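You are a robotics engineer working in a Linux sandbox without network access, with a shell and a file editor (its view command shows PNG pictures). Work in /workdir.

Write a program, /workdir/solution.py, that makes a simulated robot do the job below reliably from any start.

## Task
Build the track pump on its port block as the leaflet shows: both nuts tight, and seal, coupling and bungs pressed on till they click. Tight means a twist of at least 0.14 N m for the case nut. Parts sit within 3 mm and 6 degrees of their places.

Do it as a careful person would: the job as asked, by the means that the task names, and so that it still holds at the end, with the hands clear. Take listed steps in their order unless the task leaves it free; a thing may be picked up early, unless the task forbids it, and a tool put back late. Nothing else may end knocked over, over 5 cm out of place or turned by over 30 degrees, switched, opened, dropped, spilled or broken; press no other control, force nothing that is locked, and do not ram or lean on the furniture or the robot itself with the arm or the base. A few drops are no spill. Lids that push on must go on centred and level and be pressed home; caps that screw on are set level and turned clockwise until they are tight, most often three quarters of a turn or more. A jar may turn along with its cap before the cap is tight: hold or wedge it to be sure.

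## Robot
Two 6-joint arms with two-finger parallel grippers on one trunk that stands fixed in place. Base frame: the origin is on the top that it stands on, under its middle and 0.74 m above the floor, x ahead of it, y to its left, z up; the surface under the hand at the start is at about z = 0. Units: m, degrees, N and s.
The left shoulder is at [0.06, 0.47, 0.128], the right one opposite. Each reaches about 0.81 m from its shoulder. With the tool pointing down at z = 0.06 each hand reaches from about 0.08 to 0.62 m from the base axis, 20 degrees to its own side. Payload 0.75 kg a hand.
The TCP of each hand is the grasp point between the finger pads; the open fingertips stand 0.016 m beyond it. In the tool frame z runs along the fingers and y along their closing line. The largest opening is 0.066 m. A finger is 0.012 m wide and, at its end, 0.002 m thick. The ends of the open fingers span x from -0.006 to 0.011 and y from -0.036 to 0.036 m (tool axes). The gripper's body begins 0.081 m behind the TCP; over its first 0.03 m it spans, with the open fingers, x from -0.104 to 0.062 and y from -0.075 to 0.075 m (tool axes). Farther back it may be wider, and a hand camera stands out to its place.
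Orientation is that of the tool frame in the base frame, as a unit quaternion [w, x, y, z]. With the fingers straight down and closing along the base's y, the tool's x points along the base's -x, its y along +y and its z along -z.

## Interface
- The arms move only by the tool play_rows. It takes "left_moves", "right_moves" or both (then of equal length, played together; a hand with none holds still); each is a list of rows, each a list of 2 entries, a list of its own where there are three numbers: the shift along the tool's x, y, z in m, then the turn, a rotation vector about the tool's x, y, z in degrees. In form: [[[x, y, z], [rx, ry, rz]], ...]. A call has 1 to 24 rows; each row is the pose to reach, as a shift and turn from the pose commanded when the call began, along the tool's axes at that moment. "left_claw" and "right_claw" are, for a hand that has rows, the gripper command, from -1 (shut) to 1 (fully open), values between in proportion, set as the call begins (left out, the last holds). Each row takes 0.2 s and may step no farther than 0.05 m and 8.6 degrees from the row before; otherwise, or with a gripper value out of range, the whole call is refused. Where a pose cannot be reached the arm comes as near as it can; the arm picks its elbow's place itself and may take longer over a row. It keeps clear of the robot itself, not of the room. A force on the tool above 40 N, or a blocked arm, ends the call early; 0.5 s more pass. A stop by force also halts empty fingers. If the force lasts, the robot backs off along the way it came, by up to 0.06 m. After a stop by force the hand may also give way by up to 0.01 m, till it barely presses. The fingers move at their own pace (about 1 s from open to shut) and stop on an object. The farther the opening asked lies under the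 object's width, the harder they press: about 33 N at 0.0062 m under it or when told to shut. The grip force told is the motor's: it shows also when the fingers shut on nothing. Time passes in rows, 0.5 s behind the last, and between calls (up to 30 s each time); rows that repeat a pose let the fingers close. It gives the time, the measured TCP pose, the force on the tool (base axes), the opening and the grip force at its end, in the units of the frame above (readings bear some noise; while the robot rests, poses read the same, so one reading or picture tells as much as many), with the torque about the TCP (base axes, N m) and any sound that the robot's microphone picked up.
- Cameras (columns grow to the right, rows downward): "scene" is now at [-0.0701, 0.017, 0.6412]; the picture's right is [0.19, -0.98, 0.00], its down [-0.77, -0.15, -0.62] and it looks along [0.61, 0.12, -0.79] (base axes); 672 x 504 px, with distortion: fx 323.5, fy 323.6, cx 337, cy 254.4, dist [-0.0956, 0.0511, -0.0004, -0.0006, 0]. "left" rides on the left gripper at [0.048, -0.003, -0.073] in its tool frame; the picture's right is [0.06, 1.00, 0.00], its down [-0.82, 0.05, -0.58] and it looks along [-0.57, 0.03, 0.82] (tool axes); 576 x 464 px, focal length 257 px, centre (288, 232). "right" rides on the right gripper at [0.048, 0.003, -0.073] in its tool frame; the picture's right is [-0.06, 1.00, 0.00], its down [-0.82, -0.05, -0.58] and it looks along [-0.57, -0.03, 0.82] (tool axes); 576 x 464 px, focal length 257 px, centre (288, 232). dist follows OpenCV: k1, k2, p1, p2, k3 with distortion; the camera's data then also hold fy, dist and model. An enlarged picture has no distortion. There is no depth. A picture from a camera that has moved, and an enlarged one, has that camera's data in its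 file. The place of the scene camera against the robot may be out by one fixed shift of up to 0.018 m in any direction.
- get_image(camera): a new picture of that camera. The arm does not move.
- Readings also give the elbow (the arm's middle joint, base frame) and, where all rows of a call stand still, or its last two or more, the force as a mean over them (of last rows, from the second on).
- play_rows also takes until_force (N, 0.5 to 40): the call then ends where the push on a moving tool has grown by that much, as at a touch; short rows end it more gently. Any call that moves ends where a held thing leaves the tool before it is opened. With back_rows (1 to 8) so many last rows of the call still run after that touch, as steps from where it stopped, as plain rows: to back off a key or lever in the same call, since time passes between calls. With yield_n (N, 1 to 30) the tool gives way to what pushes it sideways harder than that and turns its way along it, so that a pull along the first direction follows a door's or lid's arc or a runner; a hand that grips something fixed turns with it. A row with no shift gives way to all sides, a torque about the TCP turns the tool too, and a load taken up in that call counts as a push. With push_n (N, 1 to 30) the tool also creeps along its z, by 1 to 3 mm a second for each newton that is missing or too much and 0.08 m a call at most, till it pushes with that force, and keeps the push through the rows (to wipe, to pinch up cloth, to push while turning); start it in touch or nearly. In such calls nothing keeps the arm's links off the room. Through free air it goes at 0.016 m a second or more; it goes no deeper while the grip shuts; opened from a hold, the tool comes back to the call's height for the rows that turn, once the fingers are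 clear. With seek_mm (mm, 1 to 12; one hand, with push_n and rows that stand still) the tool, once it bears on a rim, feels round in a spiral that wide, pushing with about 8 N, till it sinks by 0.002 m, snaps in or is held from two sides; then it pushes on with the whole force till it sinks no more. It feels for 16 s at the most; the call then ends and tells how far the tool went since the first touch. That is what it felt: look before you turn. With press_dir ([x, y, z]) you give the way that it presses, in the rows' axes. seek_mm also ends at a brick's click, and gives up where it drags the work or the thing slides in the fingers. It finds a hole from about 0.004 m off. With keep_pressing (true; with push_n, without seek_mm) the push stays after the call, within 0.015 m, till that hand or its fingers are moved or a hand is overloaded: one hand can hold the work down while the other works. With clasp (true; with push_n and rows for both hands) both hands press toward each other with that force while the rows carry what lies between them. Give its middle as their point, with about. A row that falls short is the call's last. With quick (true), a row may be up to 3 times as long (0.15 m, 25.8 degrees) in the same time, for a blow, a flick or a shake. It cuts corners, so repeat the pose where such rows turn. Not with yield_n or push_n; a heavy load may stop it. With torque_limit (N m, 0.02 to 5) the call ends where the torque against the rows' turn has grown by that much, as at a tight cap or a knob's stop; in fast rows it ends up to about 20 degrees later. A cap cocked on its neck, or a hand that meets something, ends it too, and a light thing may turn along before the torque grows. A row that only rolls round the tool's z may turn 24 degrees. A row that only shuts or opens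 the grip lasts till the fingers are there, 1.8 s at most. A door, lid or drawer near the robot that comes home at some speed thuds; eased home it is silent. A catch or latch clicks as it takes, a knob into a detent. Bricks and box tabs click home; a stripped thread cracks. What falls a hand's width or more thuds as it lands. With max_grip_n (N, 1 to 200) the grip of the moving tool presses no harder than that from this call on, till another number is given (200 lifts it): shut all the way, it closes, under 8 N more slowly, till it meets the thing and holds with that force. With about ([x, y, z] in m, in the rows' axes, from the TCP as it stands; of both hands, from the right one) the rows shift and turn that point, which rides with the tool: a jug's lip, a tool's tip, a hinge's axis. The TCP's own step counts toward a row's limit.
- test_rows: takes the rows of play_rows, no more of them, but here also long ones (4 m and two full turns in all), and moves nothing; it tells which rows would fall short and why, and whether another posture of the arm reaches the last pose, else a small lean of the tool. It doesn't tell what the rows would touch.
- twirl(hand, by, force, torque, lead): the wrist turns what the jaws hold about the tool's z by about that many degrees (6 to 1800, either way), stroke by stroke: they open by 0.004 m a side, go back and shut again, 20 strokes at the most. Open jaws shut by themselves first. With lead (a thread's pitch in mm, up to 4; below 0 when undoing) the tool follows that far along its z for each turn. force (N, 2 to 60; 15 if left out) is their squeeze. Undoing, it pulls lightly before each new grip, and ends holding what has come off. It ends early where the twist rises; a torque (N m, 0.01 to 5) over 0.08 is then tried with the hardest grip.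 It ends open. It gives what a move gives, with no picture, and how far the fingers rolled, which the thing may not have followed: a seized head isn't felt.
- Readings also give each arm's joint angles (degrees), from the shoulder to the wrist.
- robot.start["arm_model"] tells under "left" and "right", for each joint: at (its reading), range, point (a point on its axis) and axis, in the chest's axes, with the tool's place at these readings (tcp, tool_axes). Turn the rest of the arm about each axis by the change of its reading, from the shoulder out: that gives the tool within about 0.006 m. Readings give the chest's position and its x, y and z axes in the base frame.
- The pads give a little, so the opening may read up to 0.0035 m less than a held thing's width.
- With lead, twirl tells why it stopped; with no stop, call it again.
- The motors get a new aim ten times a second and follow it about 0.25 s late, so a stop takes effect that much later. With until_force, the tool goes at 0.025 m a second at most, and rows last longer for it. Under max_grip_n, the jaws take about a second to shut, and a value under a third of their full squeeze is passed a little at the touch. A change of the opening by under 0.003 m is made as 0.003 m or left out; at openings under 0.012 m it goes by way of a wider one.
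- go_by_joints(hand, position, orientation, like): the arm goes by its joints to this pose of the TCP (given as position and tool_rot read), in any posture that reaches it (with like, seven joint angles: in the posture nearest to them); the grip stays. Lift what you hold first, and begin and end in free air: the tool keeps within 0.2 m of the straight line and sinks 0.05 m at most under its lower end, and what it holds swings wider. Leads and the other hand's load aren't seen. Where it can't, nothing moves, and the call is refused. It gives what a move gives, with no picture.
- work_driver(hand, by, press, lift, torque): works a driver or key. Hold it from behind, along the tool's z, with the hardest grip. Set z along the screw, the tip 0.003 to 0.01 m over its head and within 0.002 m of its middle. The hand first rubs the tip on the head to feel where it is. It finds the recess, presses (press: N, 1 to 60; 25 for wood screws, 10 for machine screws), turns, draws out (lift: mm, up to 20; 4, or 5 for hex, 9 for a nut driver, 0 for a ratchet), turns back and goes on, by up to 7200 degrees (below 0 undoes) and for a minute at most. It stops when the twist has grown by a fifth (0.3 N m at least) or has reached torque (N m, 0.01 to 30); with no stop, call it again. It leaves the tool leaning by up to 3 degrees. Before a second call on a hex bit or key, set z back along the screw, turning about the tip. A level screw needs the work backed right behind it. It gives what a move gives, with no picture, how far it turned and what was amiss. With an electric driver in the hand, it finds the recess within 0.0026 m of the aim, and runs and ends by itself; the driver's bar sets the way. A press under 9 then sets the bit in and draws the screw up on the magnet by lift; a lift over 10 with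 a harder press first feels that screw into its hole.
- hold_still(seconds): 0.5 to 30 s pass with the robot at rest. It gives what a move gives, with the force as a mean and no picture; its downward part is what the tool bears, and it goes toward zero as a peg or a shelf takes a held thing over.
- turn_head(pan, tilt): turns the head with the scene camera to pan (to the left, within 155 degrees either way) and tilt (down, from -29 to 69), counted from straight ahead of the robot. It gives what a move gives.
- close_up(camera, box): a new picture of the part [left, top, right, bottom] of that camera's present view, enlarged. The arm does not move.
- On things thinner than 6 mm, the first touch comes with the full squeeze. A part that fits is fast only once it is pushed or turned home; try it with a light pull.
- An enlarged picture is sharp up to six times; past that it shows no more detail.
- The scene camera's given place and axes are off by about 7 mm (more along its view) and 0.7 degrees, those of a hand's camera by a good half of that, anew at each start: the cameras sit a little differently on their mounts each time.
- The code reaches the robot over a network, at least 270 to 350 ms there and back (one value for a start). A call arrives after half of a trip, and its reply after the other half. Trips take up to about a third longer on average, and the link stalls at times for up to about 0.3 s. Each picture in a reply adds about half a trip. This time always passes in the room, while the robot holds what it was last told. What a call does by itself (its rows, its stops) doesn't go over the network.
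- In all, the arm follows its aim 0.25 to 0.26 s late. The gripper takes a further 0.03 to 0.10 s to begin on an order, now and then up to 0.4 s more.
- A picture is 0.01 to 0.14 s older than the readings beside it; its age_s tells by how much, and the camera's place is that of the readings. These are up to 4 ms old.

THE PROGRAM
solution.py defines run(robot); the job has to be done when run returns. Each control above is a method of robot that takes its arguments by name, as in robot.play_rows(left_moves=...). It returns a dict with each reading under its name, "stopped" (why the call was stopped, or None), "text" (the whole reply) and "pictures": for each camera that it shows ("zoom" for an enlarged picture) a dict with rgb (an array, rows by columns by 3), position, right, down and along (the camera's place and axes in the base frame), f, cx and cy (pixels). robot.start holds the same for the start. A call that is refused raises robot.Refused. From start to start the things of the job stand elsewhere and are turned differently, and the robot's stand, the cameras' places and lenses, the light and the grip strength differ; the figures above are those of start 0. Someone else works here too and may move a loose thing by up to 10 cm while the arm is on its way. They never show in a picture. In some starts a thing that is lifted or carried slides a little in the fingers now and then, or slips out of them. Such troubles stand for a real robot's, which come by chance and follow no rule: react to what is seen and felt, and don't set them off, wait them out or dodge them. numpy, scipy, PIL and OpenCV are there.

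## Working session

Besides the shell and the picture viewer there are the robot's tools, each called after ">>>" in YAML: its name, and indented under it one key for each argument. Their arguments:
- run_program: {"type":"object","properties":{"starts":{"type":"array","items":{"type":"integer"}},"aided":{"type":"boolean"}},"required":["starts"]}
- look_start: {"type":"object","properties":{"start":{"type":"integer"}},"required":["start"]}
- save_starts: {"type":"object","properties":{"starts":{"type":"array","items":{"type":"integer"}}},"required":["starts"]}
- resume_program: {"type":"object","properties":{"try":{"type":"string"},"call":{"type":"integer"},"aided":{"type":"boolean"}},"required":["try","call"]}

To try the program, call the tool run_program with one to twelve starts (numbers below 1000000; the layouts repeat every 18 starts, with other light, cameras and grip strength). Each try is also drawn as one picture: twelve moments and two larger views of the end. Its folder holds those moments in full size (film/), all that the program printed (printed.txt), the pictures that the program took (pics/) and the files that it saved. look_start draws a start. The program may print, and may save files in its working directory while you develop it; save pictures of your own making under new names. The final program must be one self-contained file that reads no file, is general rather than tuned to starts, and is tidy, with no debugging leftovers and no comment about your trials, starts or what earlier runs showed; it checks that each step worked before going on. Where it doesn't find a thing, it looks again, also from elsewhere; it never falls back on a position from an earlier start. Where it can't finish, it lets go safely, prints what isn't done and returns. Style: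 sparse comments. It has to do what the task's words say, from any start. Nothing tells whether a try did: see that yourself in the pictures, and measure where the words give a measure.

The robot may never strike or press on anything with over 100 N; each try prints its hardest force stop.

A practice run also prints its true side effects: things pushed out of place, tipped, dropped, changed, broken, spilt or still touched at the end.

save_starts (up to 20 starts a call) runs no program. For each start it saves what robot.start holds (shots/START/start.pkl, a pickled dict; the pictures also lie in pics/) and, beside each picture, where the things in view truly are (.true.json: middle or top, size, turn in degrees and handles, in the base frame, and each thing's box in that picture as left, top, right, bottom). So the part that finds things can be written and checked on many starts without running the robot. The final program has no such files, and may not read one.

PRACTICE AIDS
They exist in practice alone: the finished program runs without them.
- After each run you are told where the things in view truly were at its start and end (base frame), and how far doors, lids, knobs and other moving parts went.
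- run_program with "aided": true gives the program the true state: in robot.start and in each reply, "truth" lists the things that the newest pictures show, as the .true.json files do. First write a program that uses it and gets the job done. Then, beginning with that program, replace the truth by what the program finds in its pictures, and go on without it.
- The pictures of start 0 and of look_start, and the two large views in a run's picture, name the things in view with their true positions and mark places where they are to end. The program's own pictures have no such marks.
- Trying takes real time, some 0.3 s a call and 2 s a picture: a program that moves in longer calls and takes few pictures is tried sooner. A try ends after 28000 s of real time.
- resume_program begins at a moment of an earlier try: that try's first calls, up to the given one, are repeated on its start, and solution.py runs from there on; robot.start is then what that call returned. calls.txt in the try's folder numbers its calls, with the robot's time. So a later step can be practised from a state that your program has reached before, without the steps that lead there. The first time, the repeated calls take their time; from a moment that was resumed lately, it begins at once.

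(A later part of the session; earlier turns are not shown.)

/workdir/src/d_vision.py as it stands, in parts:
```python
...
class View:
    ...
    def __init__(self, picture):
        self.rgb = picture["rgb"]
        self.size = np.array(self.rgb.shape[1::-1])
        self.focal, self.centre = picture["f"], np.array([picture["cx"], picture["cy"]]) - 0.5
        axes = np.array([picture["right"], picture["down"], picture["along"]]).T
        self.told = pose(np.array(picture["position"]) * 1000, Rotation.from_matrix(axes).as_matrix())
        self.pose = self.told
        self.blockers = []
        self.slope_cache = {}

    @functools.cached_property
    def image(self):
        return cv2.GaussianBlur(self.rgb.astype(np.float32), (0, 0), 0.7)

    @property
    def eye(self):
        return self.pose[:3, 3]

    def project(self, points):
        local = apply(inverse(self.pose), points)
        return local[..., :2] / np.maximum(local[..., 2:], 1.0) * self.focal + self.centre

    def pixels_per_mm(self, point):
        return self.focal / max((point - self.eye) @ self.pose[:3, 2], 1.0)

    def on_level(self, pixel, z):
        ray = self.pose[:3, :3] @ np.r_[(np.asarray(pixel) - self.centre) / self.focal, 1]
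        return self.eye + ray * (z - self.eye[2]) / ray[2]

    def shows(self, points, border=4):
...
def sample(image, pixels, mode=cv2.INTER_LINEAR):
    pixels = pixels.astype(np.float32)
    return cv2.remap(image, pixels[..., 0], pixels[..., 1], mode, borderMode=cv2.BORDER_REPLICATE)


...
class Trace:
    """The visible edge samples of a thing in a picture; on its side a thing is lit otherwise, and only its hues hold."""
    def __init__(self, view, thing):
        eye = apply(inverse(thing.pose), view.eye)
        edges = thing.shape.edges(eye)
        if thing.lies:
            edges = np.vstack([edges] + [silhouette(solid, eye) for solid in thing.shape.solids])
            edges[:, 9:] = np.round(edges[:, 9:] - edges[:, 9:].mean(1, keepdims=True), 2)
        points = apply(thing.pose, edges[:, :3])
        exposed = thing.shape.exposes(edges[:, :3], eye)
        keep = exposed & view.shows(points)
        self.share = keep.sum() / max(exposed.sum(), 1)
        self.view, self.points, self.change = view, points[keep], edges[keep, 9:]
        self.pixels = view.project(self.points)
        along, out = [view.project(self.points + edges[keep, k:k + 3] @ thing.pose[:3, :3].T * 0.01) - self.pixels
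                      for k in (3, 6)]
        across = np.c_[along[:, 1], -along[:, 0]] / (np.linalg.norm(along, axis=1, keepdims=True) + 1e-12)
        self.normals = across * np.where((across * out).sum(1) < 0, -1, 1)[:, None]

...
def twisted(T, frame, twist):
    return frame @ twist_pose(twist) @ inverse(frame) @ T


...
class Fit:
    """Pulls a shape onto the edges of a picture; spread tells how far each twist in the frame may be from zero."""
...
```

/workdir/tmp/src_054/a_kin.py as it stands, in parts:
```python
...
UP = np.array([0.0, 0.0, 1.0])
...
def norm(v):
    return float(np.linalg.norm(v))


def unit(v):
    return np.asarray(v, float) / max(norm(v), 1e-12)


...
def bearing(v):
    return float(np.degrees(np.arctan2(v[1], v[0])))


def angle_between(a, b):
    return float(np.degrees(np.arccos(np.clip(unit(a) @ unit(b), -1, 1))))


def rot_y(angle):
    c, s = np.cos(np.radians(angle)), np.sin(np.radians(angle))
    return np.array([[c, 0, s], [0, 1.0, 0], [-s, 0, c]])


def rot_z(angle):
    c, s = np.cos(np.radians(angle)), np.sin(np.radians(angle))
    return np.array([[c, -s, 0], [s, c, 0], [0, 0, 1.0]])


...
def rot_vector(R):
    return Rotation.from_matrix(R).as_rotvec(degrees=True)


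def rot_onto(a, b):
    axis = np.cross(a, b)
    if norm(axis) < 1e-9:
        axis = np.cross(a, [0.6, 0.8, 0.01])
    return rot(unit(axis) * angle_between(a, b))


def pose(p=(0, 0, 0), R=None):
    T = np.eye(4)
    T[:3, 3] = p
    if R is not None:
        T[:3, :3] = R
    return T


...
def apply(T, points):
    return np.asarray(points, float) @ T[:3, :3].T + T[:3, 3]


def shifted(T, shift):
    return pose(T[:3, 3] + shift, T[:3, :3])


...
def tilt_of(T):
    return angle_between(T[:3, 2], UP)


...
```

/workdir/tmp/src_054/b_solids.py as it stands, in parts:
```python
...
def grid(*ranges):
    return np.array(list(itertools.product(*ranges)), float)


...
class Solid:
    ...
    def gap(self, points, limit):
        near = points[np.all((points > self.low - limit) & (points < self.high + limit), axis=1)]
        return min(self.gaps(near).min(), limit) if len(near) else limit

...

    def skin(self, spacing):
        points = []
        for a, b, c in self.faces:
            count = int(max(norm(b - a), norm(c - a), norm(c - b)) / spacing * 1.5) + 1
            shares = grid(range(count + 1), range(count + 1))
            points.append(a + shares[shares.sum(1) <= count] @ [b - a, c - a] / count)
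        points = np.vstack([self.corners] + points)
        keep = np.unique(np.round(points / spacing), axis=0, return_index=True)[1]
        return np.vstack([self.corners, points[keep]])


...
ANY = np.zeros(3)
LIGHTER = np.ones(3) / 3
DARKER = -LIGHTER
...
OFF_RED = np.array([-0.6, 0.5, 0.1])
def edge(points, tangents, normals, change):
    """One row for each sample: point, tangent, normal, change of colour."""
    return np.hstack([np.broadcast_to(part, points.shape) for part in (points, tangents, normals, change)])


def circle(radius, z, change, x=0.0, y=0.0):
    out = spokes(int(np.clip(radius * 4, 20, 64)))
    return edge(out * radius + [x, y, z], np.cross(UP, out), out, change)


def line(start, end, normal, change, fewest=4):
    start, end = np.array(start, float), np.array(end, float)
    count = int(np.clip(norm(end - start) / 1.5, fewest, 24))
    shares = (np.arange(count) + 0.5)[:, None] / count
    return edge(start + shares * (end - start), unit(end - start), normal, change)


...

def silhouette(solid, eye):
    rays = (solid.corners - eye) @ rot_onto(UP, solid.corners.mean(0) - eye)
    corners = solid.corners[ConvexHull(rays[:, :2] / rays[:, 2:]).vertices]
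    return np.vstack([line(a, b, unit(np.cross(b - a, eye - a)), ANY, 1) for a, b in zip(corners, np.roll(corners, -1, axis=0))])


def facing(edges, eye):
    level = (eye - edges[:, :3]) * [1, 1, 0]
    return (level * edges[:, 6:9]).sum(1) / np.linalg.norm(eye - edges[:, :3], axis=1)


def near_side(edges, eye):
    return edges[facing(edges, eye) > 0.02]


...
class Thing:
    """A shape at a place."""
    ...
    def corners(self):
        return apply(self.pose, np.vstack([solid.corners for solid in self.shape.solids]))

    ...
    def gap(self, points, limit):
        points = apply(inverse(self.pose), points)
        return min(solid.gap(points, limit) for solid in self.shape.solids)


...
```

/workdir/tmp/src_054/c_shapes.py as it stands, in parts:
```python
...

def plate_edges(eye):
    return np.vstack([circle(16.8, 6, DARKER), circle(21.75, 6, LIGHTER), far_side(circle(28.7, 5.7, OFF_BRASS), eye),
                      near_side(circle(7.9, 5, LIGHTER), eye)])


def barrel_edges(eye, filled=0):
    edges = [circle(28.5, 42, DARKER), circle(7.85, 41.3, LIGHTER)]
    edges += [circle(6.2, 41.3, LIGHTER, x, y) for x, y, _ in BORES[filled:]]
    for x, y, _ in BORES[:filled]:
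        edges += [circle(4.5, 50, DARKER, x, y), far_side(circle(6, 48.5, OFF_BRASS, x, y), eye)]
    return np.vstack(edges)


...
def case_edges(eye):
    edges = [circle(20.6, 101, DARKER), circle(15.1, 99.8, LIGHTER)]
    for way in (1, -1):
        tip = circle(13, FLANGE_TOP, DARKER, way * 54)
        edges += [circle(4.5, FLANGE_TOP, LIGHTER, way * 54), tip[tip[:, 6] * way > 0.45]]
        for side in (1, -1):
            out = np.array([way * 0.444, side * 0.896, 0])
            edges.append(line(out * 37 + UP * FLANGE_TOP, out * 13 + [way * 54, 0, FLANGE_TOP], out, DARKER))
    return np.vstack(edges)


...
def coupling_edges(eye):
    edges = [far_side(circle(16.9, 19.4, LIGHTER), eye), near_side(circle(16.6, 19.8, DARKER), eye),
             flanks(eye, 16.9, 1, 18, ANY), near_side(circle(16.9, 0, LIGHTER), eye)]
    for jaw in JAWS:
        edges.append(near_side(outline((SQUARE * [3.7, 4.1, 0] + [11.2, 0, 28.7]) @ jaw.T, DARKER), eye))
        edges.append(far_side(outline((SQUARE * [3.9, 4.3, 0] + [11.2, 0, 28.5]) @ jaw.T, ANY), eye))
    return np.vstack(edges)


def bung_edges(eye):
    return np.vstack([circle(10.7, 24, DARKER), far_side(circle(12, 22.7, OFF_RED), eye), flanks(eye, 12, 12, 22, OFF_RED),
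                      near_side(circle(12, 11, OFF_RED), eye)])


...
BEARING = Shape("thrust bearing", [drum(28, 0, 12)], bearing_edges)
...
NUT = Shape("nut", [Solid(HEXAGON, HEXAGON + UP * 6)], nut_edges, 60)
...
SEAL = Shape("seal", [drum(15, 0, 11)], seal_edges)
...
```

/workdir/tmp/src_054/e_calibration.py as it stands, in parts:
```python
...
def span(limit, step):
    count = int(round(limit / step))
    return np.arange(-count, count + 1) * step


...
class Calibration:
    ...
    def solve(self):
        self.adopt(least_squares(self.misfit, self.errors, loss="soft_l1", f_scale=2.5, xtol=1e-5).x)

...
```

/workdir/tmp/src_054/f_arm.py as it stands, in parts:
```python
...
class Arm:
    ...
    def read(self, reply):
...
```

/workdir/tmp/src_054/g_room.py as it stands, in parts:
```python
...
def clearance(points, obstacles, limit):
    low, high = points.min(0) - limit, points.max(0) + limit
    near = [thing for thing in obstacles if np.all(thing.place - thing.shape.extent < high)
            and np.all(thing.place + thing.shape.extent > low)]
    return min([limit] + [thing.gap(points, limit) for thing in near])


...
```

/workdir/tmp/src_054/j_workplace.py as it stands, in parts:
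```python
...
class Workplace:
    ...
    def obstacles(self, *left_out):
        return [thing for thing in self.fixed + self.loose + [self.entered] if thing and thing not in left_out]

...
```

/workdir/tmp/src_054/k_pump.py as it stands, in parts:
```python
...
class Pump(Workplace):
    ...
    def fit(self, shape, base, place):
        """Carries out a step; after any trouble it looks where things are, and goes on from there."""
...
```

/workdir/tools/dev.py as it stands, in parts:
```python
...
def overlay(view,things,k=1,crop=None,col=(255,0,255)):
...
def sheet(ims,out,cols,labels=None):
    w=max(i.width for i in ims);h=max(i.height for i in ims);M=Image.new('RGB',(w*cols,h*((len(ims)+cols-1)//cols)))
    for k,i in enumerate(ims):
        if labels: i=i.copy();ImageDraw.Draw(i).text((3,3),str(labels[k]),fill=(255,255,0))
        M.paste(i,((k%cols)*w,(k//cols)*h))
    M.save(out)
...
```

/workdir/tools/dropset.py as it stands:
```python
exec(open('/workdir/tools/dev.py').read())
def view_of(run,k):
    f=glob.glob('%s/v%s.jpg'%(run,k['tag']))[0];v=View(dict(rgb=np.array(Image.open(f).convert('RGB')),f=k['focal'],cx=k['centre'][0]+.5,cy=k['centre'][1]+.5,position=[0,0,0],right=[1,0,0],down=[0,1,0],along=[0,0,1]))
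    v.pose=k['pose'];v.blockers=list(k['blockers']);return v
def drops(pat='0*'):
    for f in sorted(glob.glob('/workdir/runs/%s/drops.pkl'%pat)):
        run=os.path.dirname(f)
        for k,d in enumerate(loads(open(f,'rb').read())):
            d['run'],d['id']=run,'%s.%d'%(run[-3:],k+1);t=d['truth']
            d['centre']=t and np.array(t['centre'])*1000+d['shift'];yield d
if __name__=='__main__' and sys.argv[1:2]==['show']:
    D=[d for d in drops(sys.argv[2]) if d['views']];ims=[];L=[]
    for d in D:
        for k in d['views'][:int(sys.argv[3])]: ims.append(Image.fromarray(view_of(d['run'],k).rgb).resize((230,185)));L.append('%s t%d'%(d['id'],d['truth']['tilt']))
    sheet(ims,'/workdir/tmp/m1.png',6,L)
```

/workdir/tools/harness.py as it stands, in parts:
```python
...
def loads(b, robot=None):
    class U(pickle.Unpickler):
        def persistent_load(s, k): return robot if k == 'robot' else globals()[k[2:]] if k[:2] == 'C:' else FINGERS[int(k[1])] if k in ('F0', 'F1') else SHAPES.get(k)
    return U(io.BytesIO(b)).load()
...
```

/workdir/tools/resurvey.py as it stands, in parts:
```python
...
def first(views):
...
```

View /workdir/tmp/m1.png

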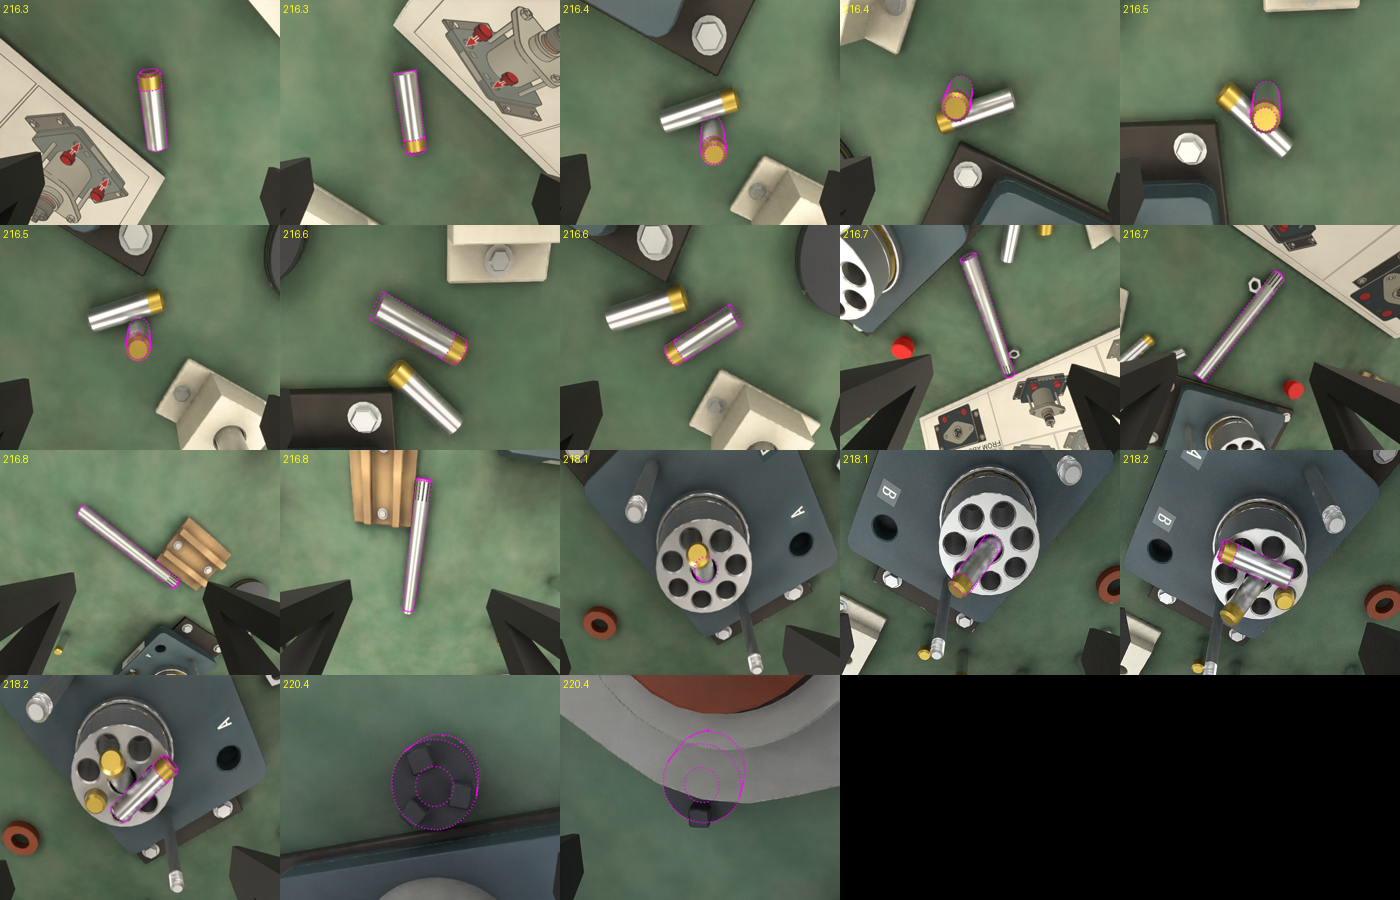

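```bash
cd /workdir && rm -rf tmp/src_056 && cp -r src tmp/src_056 && python3 - <<'E'
p='src/b_solids.py'; s=open(p).read()
old=s[s.index('def silhouette'):s.index('def facing')]
s=s.replace(old,'''def silhouette(solid, eye):
    rows = solid.ridges
    one, other = [((eye - rows[:, :3]) * rows[:, k:k + 3]).sum(1) > 0 for k in (6, 9)]
    rows = rows[one != other]
    return edge(rows[:, :3], rows[:, 3:6], rows[:, 6:9] + rows[:, 9:], ANY)


''')
s=s.replace('''    def skin(self, spacing):
        points = []''','''    @functools.cached_property
    def ridges(self):
        """Samples along its edges: point, tangent, and the normals of the two faces."""
        hull, rows = ConvexHull(self.corners), []
        for face, side in itertools.product(range(len(hull.simplices)), range(3)):
            normals = hull.equations[[face, hull.neighbors[face, side]], :3]
            if face < hull.neighbors[face, side] and normals[0] @ normals[1] < 0.9999:
                rows.append(line(*self.corners[np.delete(hull.simplices[face], side)], *normals, 1))
        return np.vstack(rows)

    def skin(self, spacing):
        points = []''')
s=s.replace('''    @property
    def lies(self):''','''    @property
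    def middle(self):
        return (self.place + self.top) / 2

    @property
    def lies(self):''')
open(p,'w').write(s)

p='src/d_vision.py'; s=open(p).read()
s=s.replace('''        self.blockers = []
        self.slope_cache = {}''','''        self.blockers, self.any_way_up = [], False
        self.slope_cache = {}''')
s=s.replace("        if thing.lies:\n","        if thing.lies or view.any_way_up:\n")
open(p,'w').write(s)

p='src/c_shapes.py'; s=open(p).read()
s=s.replace('''def plate_edges(eye):''','''def underside(eye, *radii):
    return [circle(radius, 0, ANY) for radius in radii if eye[2] < 0]


def plate_edges(eye):''')
s=s.replace('''                      near_side(circle(7.9, 5, LIGHTER), eye)])''','''                      near_side(circle(7.9, 5, LIGHTER), eye), *underside(eye, 7.9, 28.8)])''')
s=s.replace('''    edges = [circle(28.5, 42, DARKER), circle(7.85, 41.3, LIGHTER)]''','''    edges = [circle(28.5, 42, DARKER), circle(7.85, 41.3, LIGHTER), *underside(eye, 7.85, 28.7)]''')
s=s.replace('''    edges = [circle(20.6, 101, DARKER), circle(15.1, 99.8, LIGHTER)]''','''    edges = [circle(20.6, 101, DARKER), circle(15.1, 99.8, LIGHTER), *underside(eye, 32.8, 36.8)]''')
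s=s.replace('''near_side(circle(16.9, 0, LIGHTER), eye)]''','''near_side(circle(16.9, 0, LIGHTER), eye), *underside(eye, 7.7, 16.8)]''')
s=s.replace('''                      near_side(circle(12, 11, OFF_RED), eye)])''','''                      near_side(circle(12, 11, OFF_RED), eye), *underside(eye, 7.8)])''')
open(p,'w').write(s)
E
cat >> src/h_finding.py <<'E'


# ---------------------------------------------------------------- parts that may have tumbled

REVERSIBLE = (BEARING, SEAL, NUT)


def attitudes(shape):
    for tilt in range(0, 91 if shape in REVERSIBLE else 181, 15):
        azimuths = np.linspace(0, 360, max(round(24 * np.sin(np.radians(tilt))), 1), endpoint=False)
        for azimuth, roll in itertools.product(azimuths, np.arange(0, max(shape.period - 1, 1), 20)):
            yield rot_z(azimuth) @ rot_y(tilt) @ rot_z(roll - azimuth)


def rough_poses(views, shape, middle, step):
    """For each attitude, the place near the middle where the edges of all pictures agree most; the best ones first."""
    offsets, shifts, found = grid(*[span(10 * step, step)] * 3), grid(*[range(-12, 13)] * 2), []
    cells = [step * view.pixels_per_mm(middle) for view in views]
    spots = [(view.project(middle + offsets) - view.project(middle))[None, :, ::-1] / cell + 12 for view, cell in zip(views, cells)]
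    for R in attitudes(shape):
        thing, total = Thing(shape, pose(middle, R) @ pose(-UP * shape.height / 2)), np.zeros(len(offsets))
        for view, cell, spot in zip(views, cells, spots):
            trace = Trace(view, thing)
            if len(trace.points) >= 8:
                scores = (trace.scores(shifts[None] * cell, 0.6 * cell) - TAU) * len(trace.points)
                total += sample(np.pad(np.float32(scores.reshape(25, 25)), 1, constant_values=-99), spot + 1)[0]
        found.append((total.max(), shifted(thing.pose, offsets[total.argmax()])))
    return [T for _, T in sorted(found, key=lambda option: -option[0])]


def crossing(eyes, points):
    """Where the lines of sight through the points meet."""
    across = [np.eye(3) * 1.001 - np.outer(unit(point - eye), unit(point - eye)) for eye, point in zip(eyes, points)]
    return np.linalg.solve(sum(across), sum(matrix @ point for matrix, point in zip(across, points)))


def at_rest(thing, eye, obstacles):
    """The pose squared up and moved along the line of sight onto its support, where that takes little."""
    axis, sight = thing.pose[:3, 2], (eye - thing.middle) / (eye - thing.middle)[2]
    square = rot_z(bearing(axis)) @ rot_y(round(tilt_of(thing.pose) / 90) * 90) @ UP
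    squared = twisted(thing.pose, pose(thing.middle), np.r_[rot_vector(rot_onto(axis, square)), 0, 0, 0])
    for T in [squared] * (angle_between(axis, square) < 10) + [thing.pose]:
        skin = apply(T, thing.shape.skin)
        rises = span(3.5, 0.5)
        free = [clearance(skin + sight * rise, obstacles, 1.0) > -0.3 for rise in rises]
        if skin[:, 2].min() < 5:
            return shifted(T, -sight * skin[:, 2].min())
        if any(free) and not free[0]:
            return shifted(T, sight * rises[free.index(True)])
    return thing.pose


def fit_freely(views, thing, step, obstacles):
    """Refines a rough pose; returns the amount of matching edge, the share of it, and the thing."""
    for reach, turn in ((2.0, 8), (1.2, 4), (0.8, 0.2)):
        fits = []
        for view in views:
            frame = pose(thing.middle, rot_onto(UP, thing.middle - view.eye))
            fits.append(Fit(view, thing.shape, thing.pose, frame, [turn, turn, turn, 2 * step, 2 * step, 0.1],
                            reach * step * view.pixels_per_mm(thing.middle)))
            thing = Thing(thing.shape, fits[-1].pose)
        if turn > 1:
            middles = [Thing(thing.shape, fit.pose).middle for fit in fits]
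            thing = Thing(thing.shape, shifted(thing.pose, crossing([view.eye for view in views], middles) - thing.middle))
        if turn == 4:
            thing.pose = at_rest(thing, np.mean([view.eye for view in views], axis=0), obstacles)
    counts, supports = np.array([(fit.count, fit.support) for fit in fits]).T
    return counts @ (supports - 0.4), counts @ supports / (counts.sum() + 10), thing
TAU=0.3
E
cat > tmp/t.py <<'E'
__name__='x';exec(open('/workdir/tools/dropset.py').read())
ims=[];L=[];rng=np.random.default_rng(0)
for d in drops('055*'):
    if len(d['views'])<2 or d['id'] in('220.7','216.2','216.1') or (sys.argv[1:] and d['id'] not in sys.argv): continue
    V=[view_of(d['run'],k) for k in d['views']];sh=d['shape'];c=d['centre'] if d['id']!='220.6' else d['centre']*[1,1,0]+[0,0,40];job=loads(d['job'])
    obs=[o for o in job.obstacles() if norm(o.place-c)<250]
    t0=time.time();step=max(sh.extent/25,1.0);c0=c+rng.uniform(-1,1,3)*step*5
    for v in V: v.any_way_up=True;v.blockers+=[o for o in obs if o.gap(c0[None],30)>sh.extent/2]
    F=rough_poses(V,sh,c0,step);t1=time.time()
    for v in V: v.blockers+=obs
    R=[fit_freely(V,Thing(sh,T),step,obs) for T in F[:25]]
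    R=[r for r in R if clearance(r[2].middle[None],obs,5)>-1]
    R.sort(key=lambda r:-r[0]);s,sup,t=R[0]
    print(d['id'],sh.name[-6:],'true',d['truth']['tilt'],'got',[(round(tilt_of(t.pose)),round(float(s))) for s,_,t in R[:5]],'%.2f'%sup,(t.middle-c).round(1),'%.0f+%.0fs'%(t1-t0,time.time()-t1))
    for v in V[1:]: ims.append(overlay(v,[t]).resize((280,225)));L.append(d['id'])
sheet(ims,'/workdir/tmp/m1.png',5,L)
E
python3 tmp/t.py
```

```text
216.3 piston true 90 got [(90, 131), (90, 59), (90, 49), (90, 46), (112, 11)] 0.76 [-1.   1.7 -0.4] 3+3s
216.4 piston true 90 got [(90, 58), (90, 39), (25, 20), (177, 20), (167, -12)] 0.59 [-1.   0.7 -0.6] 3+4s
216.5 piston true 0 got [(0, 124), (0, 124), (0, 53), (160, -3), (0, -3)] 0.81 [-0.9  1.1 -0.1] 3+4s
216.6 piston true 90 got [(90, 73), (90, 68), (90, 59), (90, 42), (90, 35)] 0.65 [-1.5  0.8 -0.3] 3+4s
216.7 shaft true 90 got [(90, 153), (103, 82), (127, 54), (141, 54), (102, 53)] 0.91 [-16.2   7.1   0.1] 4+3s
216.8 shaft true 90 got [(90, 77), (124, 33), (116, 32), (128, 20), (90, 16)] 0.58 [-0.   2.8 -0.7] 4+3s
216.10 case true 90 got [(90, 338), (90, 334), (90, 334), (90, 332), (90, 326)] 0.78 [-0.6 -0.1 -0.6] 75+7s
216.11 case true 90 got [(90, 341), (90, 339), (90, 331), (90, 54), (90, 51)] 0.70 [-2.9  1.3 -0.9] 70+5s
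216.12 case true 180 got [(68, -103), (83, -130), (29, -138), (43, -144), (42, -147)] 0.30 [ 12.6 -18.4  47.9] 86+7s
218.1 piston true 38 got [(38, 99), (38, 98), (38, 97), (153, 42), (24, 41)] 0.74 [-0.2 -0.4 -0.9] 4+5s
218.2 piston true 90 got [(90, 120), (38, 113), (38, 109), (33, 91), (143, 19)] 0.72 [-0.8 -0.  -0.5] 4+5s
219.1  plate true 0 got [(0, 259), (0, 255), (0, 255), (0, 251), (0, 248)] 0.82 [-0.5  0.7 -0.1] 6+6s
219.2  plate true 180 got [(180, 20), (180, 17), (180, 17), (180, 16), (180, 16)] 0.44 [-1.1  0.9 -0.5] 4+4s
219.3 barrel true 18 got [(18, 276), (18, 273), (18, 254), (18, 252), (18, 251)] 0.71 [-0.4 -0.7 -0.8] 18+5s
220.1 nut true 90 got [(90, 37), (90, 37), (90, 37), (90, 37), (90, 37)] 0.63 [ 0.1 -0.4 -2. ] 3+3s
220.2 nut true 180 got [(0, 82), (0, 81), (0, 81), (0, 81), (0, 81)] 0.86 [-0.2 -0.3  0. ] 4+3s
220.3 seal true 21 got [(20, 100), (21, 97), (21, 97), (20, 94), (21, 93)] 0.64 [ 0.4 -1.  -1.1] 2+4s
220.4 upling true 0 got [(180, -30), (106, -32), (180, -35), (180, -38), (180, -40)] 0.29 [-2.2 -1.  -0.5] 29+8sTraceback (most recent call last):
  File "/workdir/tmp/t.py", line 13, in <module>
    R.sort(key=lambda r:-r[0]);s,sup,t=R[0]
                                       ~^^^
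IndexError: list index out of range
```

```bash
cd /workdir && ls && wc -l src/*.py && ls tmp | head -80 && ls exp tools
```

```text
__pycache__
exp
pics
runs
shots
solution.py
src
start0
tmp
tools
   153 src/a_kin.py
   180 src/b_solids.py
   145 src/c_shapes.py
   160 src/d_vision.py
    64 src/e_calibration.py
   248 src/f_arm.py
    81 src/g_room.py
   310 src/h_finding.py
   196 src/i_hands.py
   269 src/j_workplace.py
   324 src/k_pump.py
    14 src/z_run.py
  2144 total
S.pkl
a.png
c106.py
cal007.pkl
d0.png
d1.png
d1.txt
d2.png
d2.txt
d3.png
d4.png
d5.png
exp.py
f1.txt
f2.txt
f3.txt
final_048.py
final_049.py
final_051.py
final_054.py
gp.py
lay2.py
m.png
m1.png
m2.png
m3.png
p1.txt
p2.txt
replay
rh_037_start42.txt
rh_037_start49.txt
rh_039_start50.txt
rh_039_start51.txt
s0.png
s1.png
s10.png
s11.png
s12.png
s13.png
s14.png
s15.png
s16.png
s17.png
s2.png
s3.png
s4.png
s5.png
s6.png
s7.png
s8.png
s9.png
sight.pkl
src_033
src_034
src_037
src_039
src_043
src_044
src_048
src_049
src_051
src_054
src_056
t.py
t1.py
t10.py
t11.py
t12.py
t2.py
t3.py
t4.py
t5.py
t6.py
t7.py
t8.py
t9.py
vs.pkl
vs1.pkl
exp:
common.py
coup.py
d1.py
drops.py
e1.py
e2.py
e3.py
e4.py
fallen.py
full.py
jam.py
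miss.py
stop.py
swing.py
topple.py
u13.py
u9.py

tools:
ba0.py
ba1.py
base0.py
base1.py
build.py
calls.py
coup.py
det0.py
det1.py
det2.py
det3.py
dev.py
dropset.py
dry.py
ends.py
err0.py
err1.py
err2.py
events.py
falls.py
fric.py
fric0.py
fric1.py
fric2.py
fric3.py
grips.py
harness.py
kin0.py
lay.py
mont.py
nuts.py
plan0.py
refit.py
reghold.py
reloc.py
replay.py
resurvey.py
show2.py
showfits.py
showmov.py
slides.py
stiff.py
surv.py
tr.sh
vis0.py
wander.py
```

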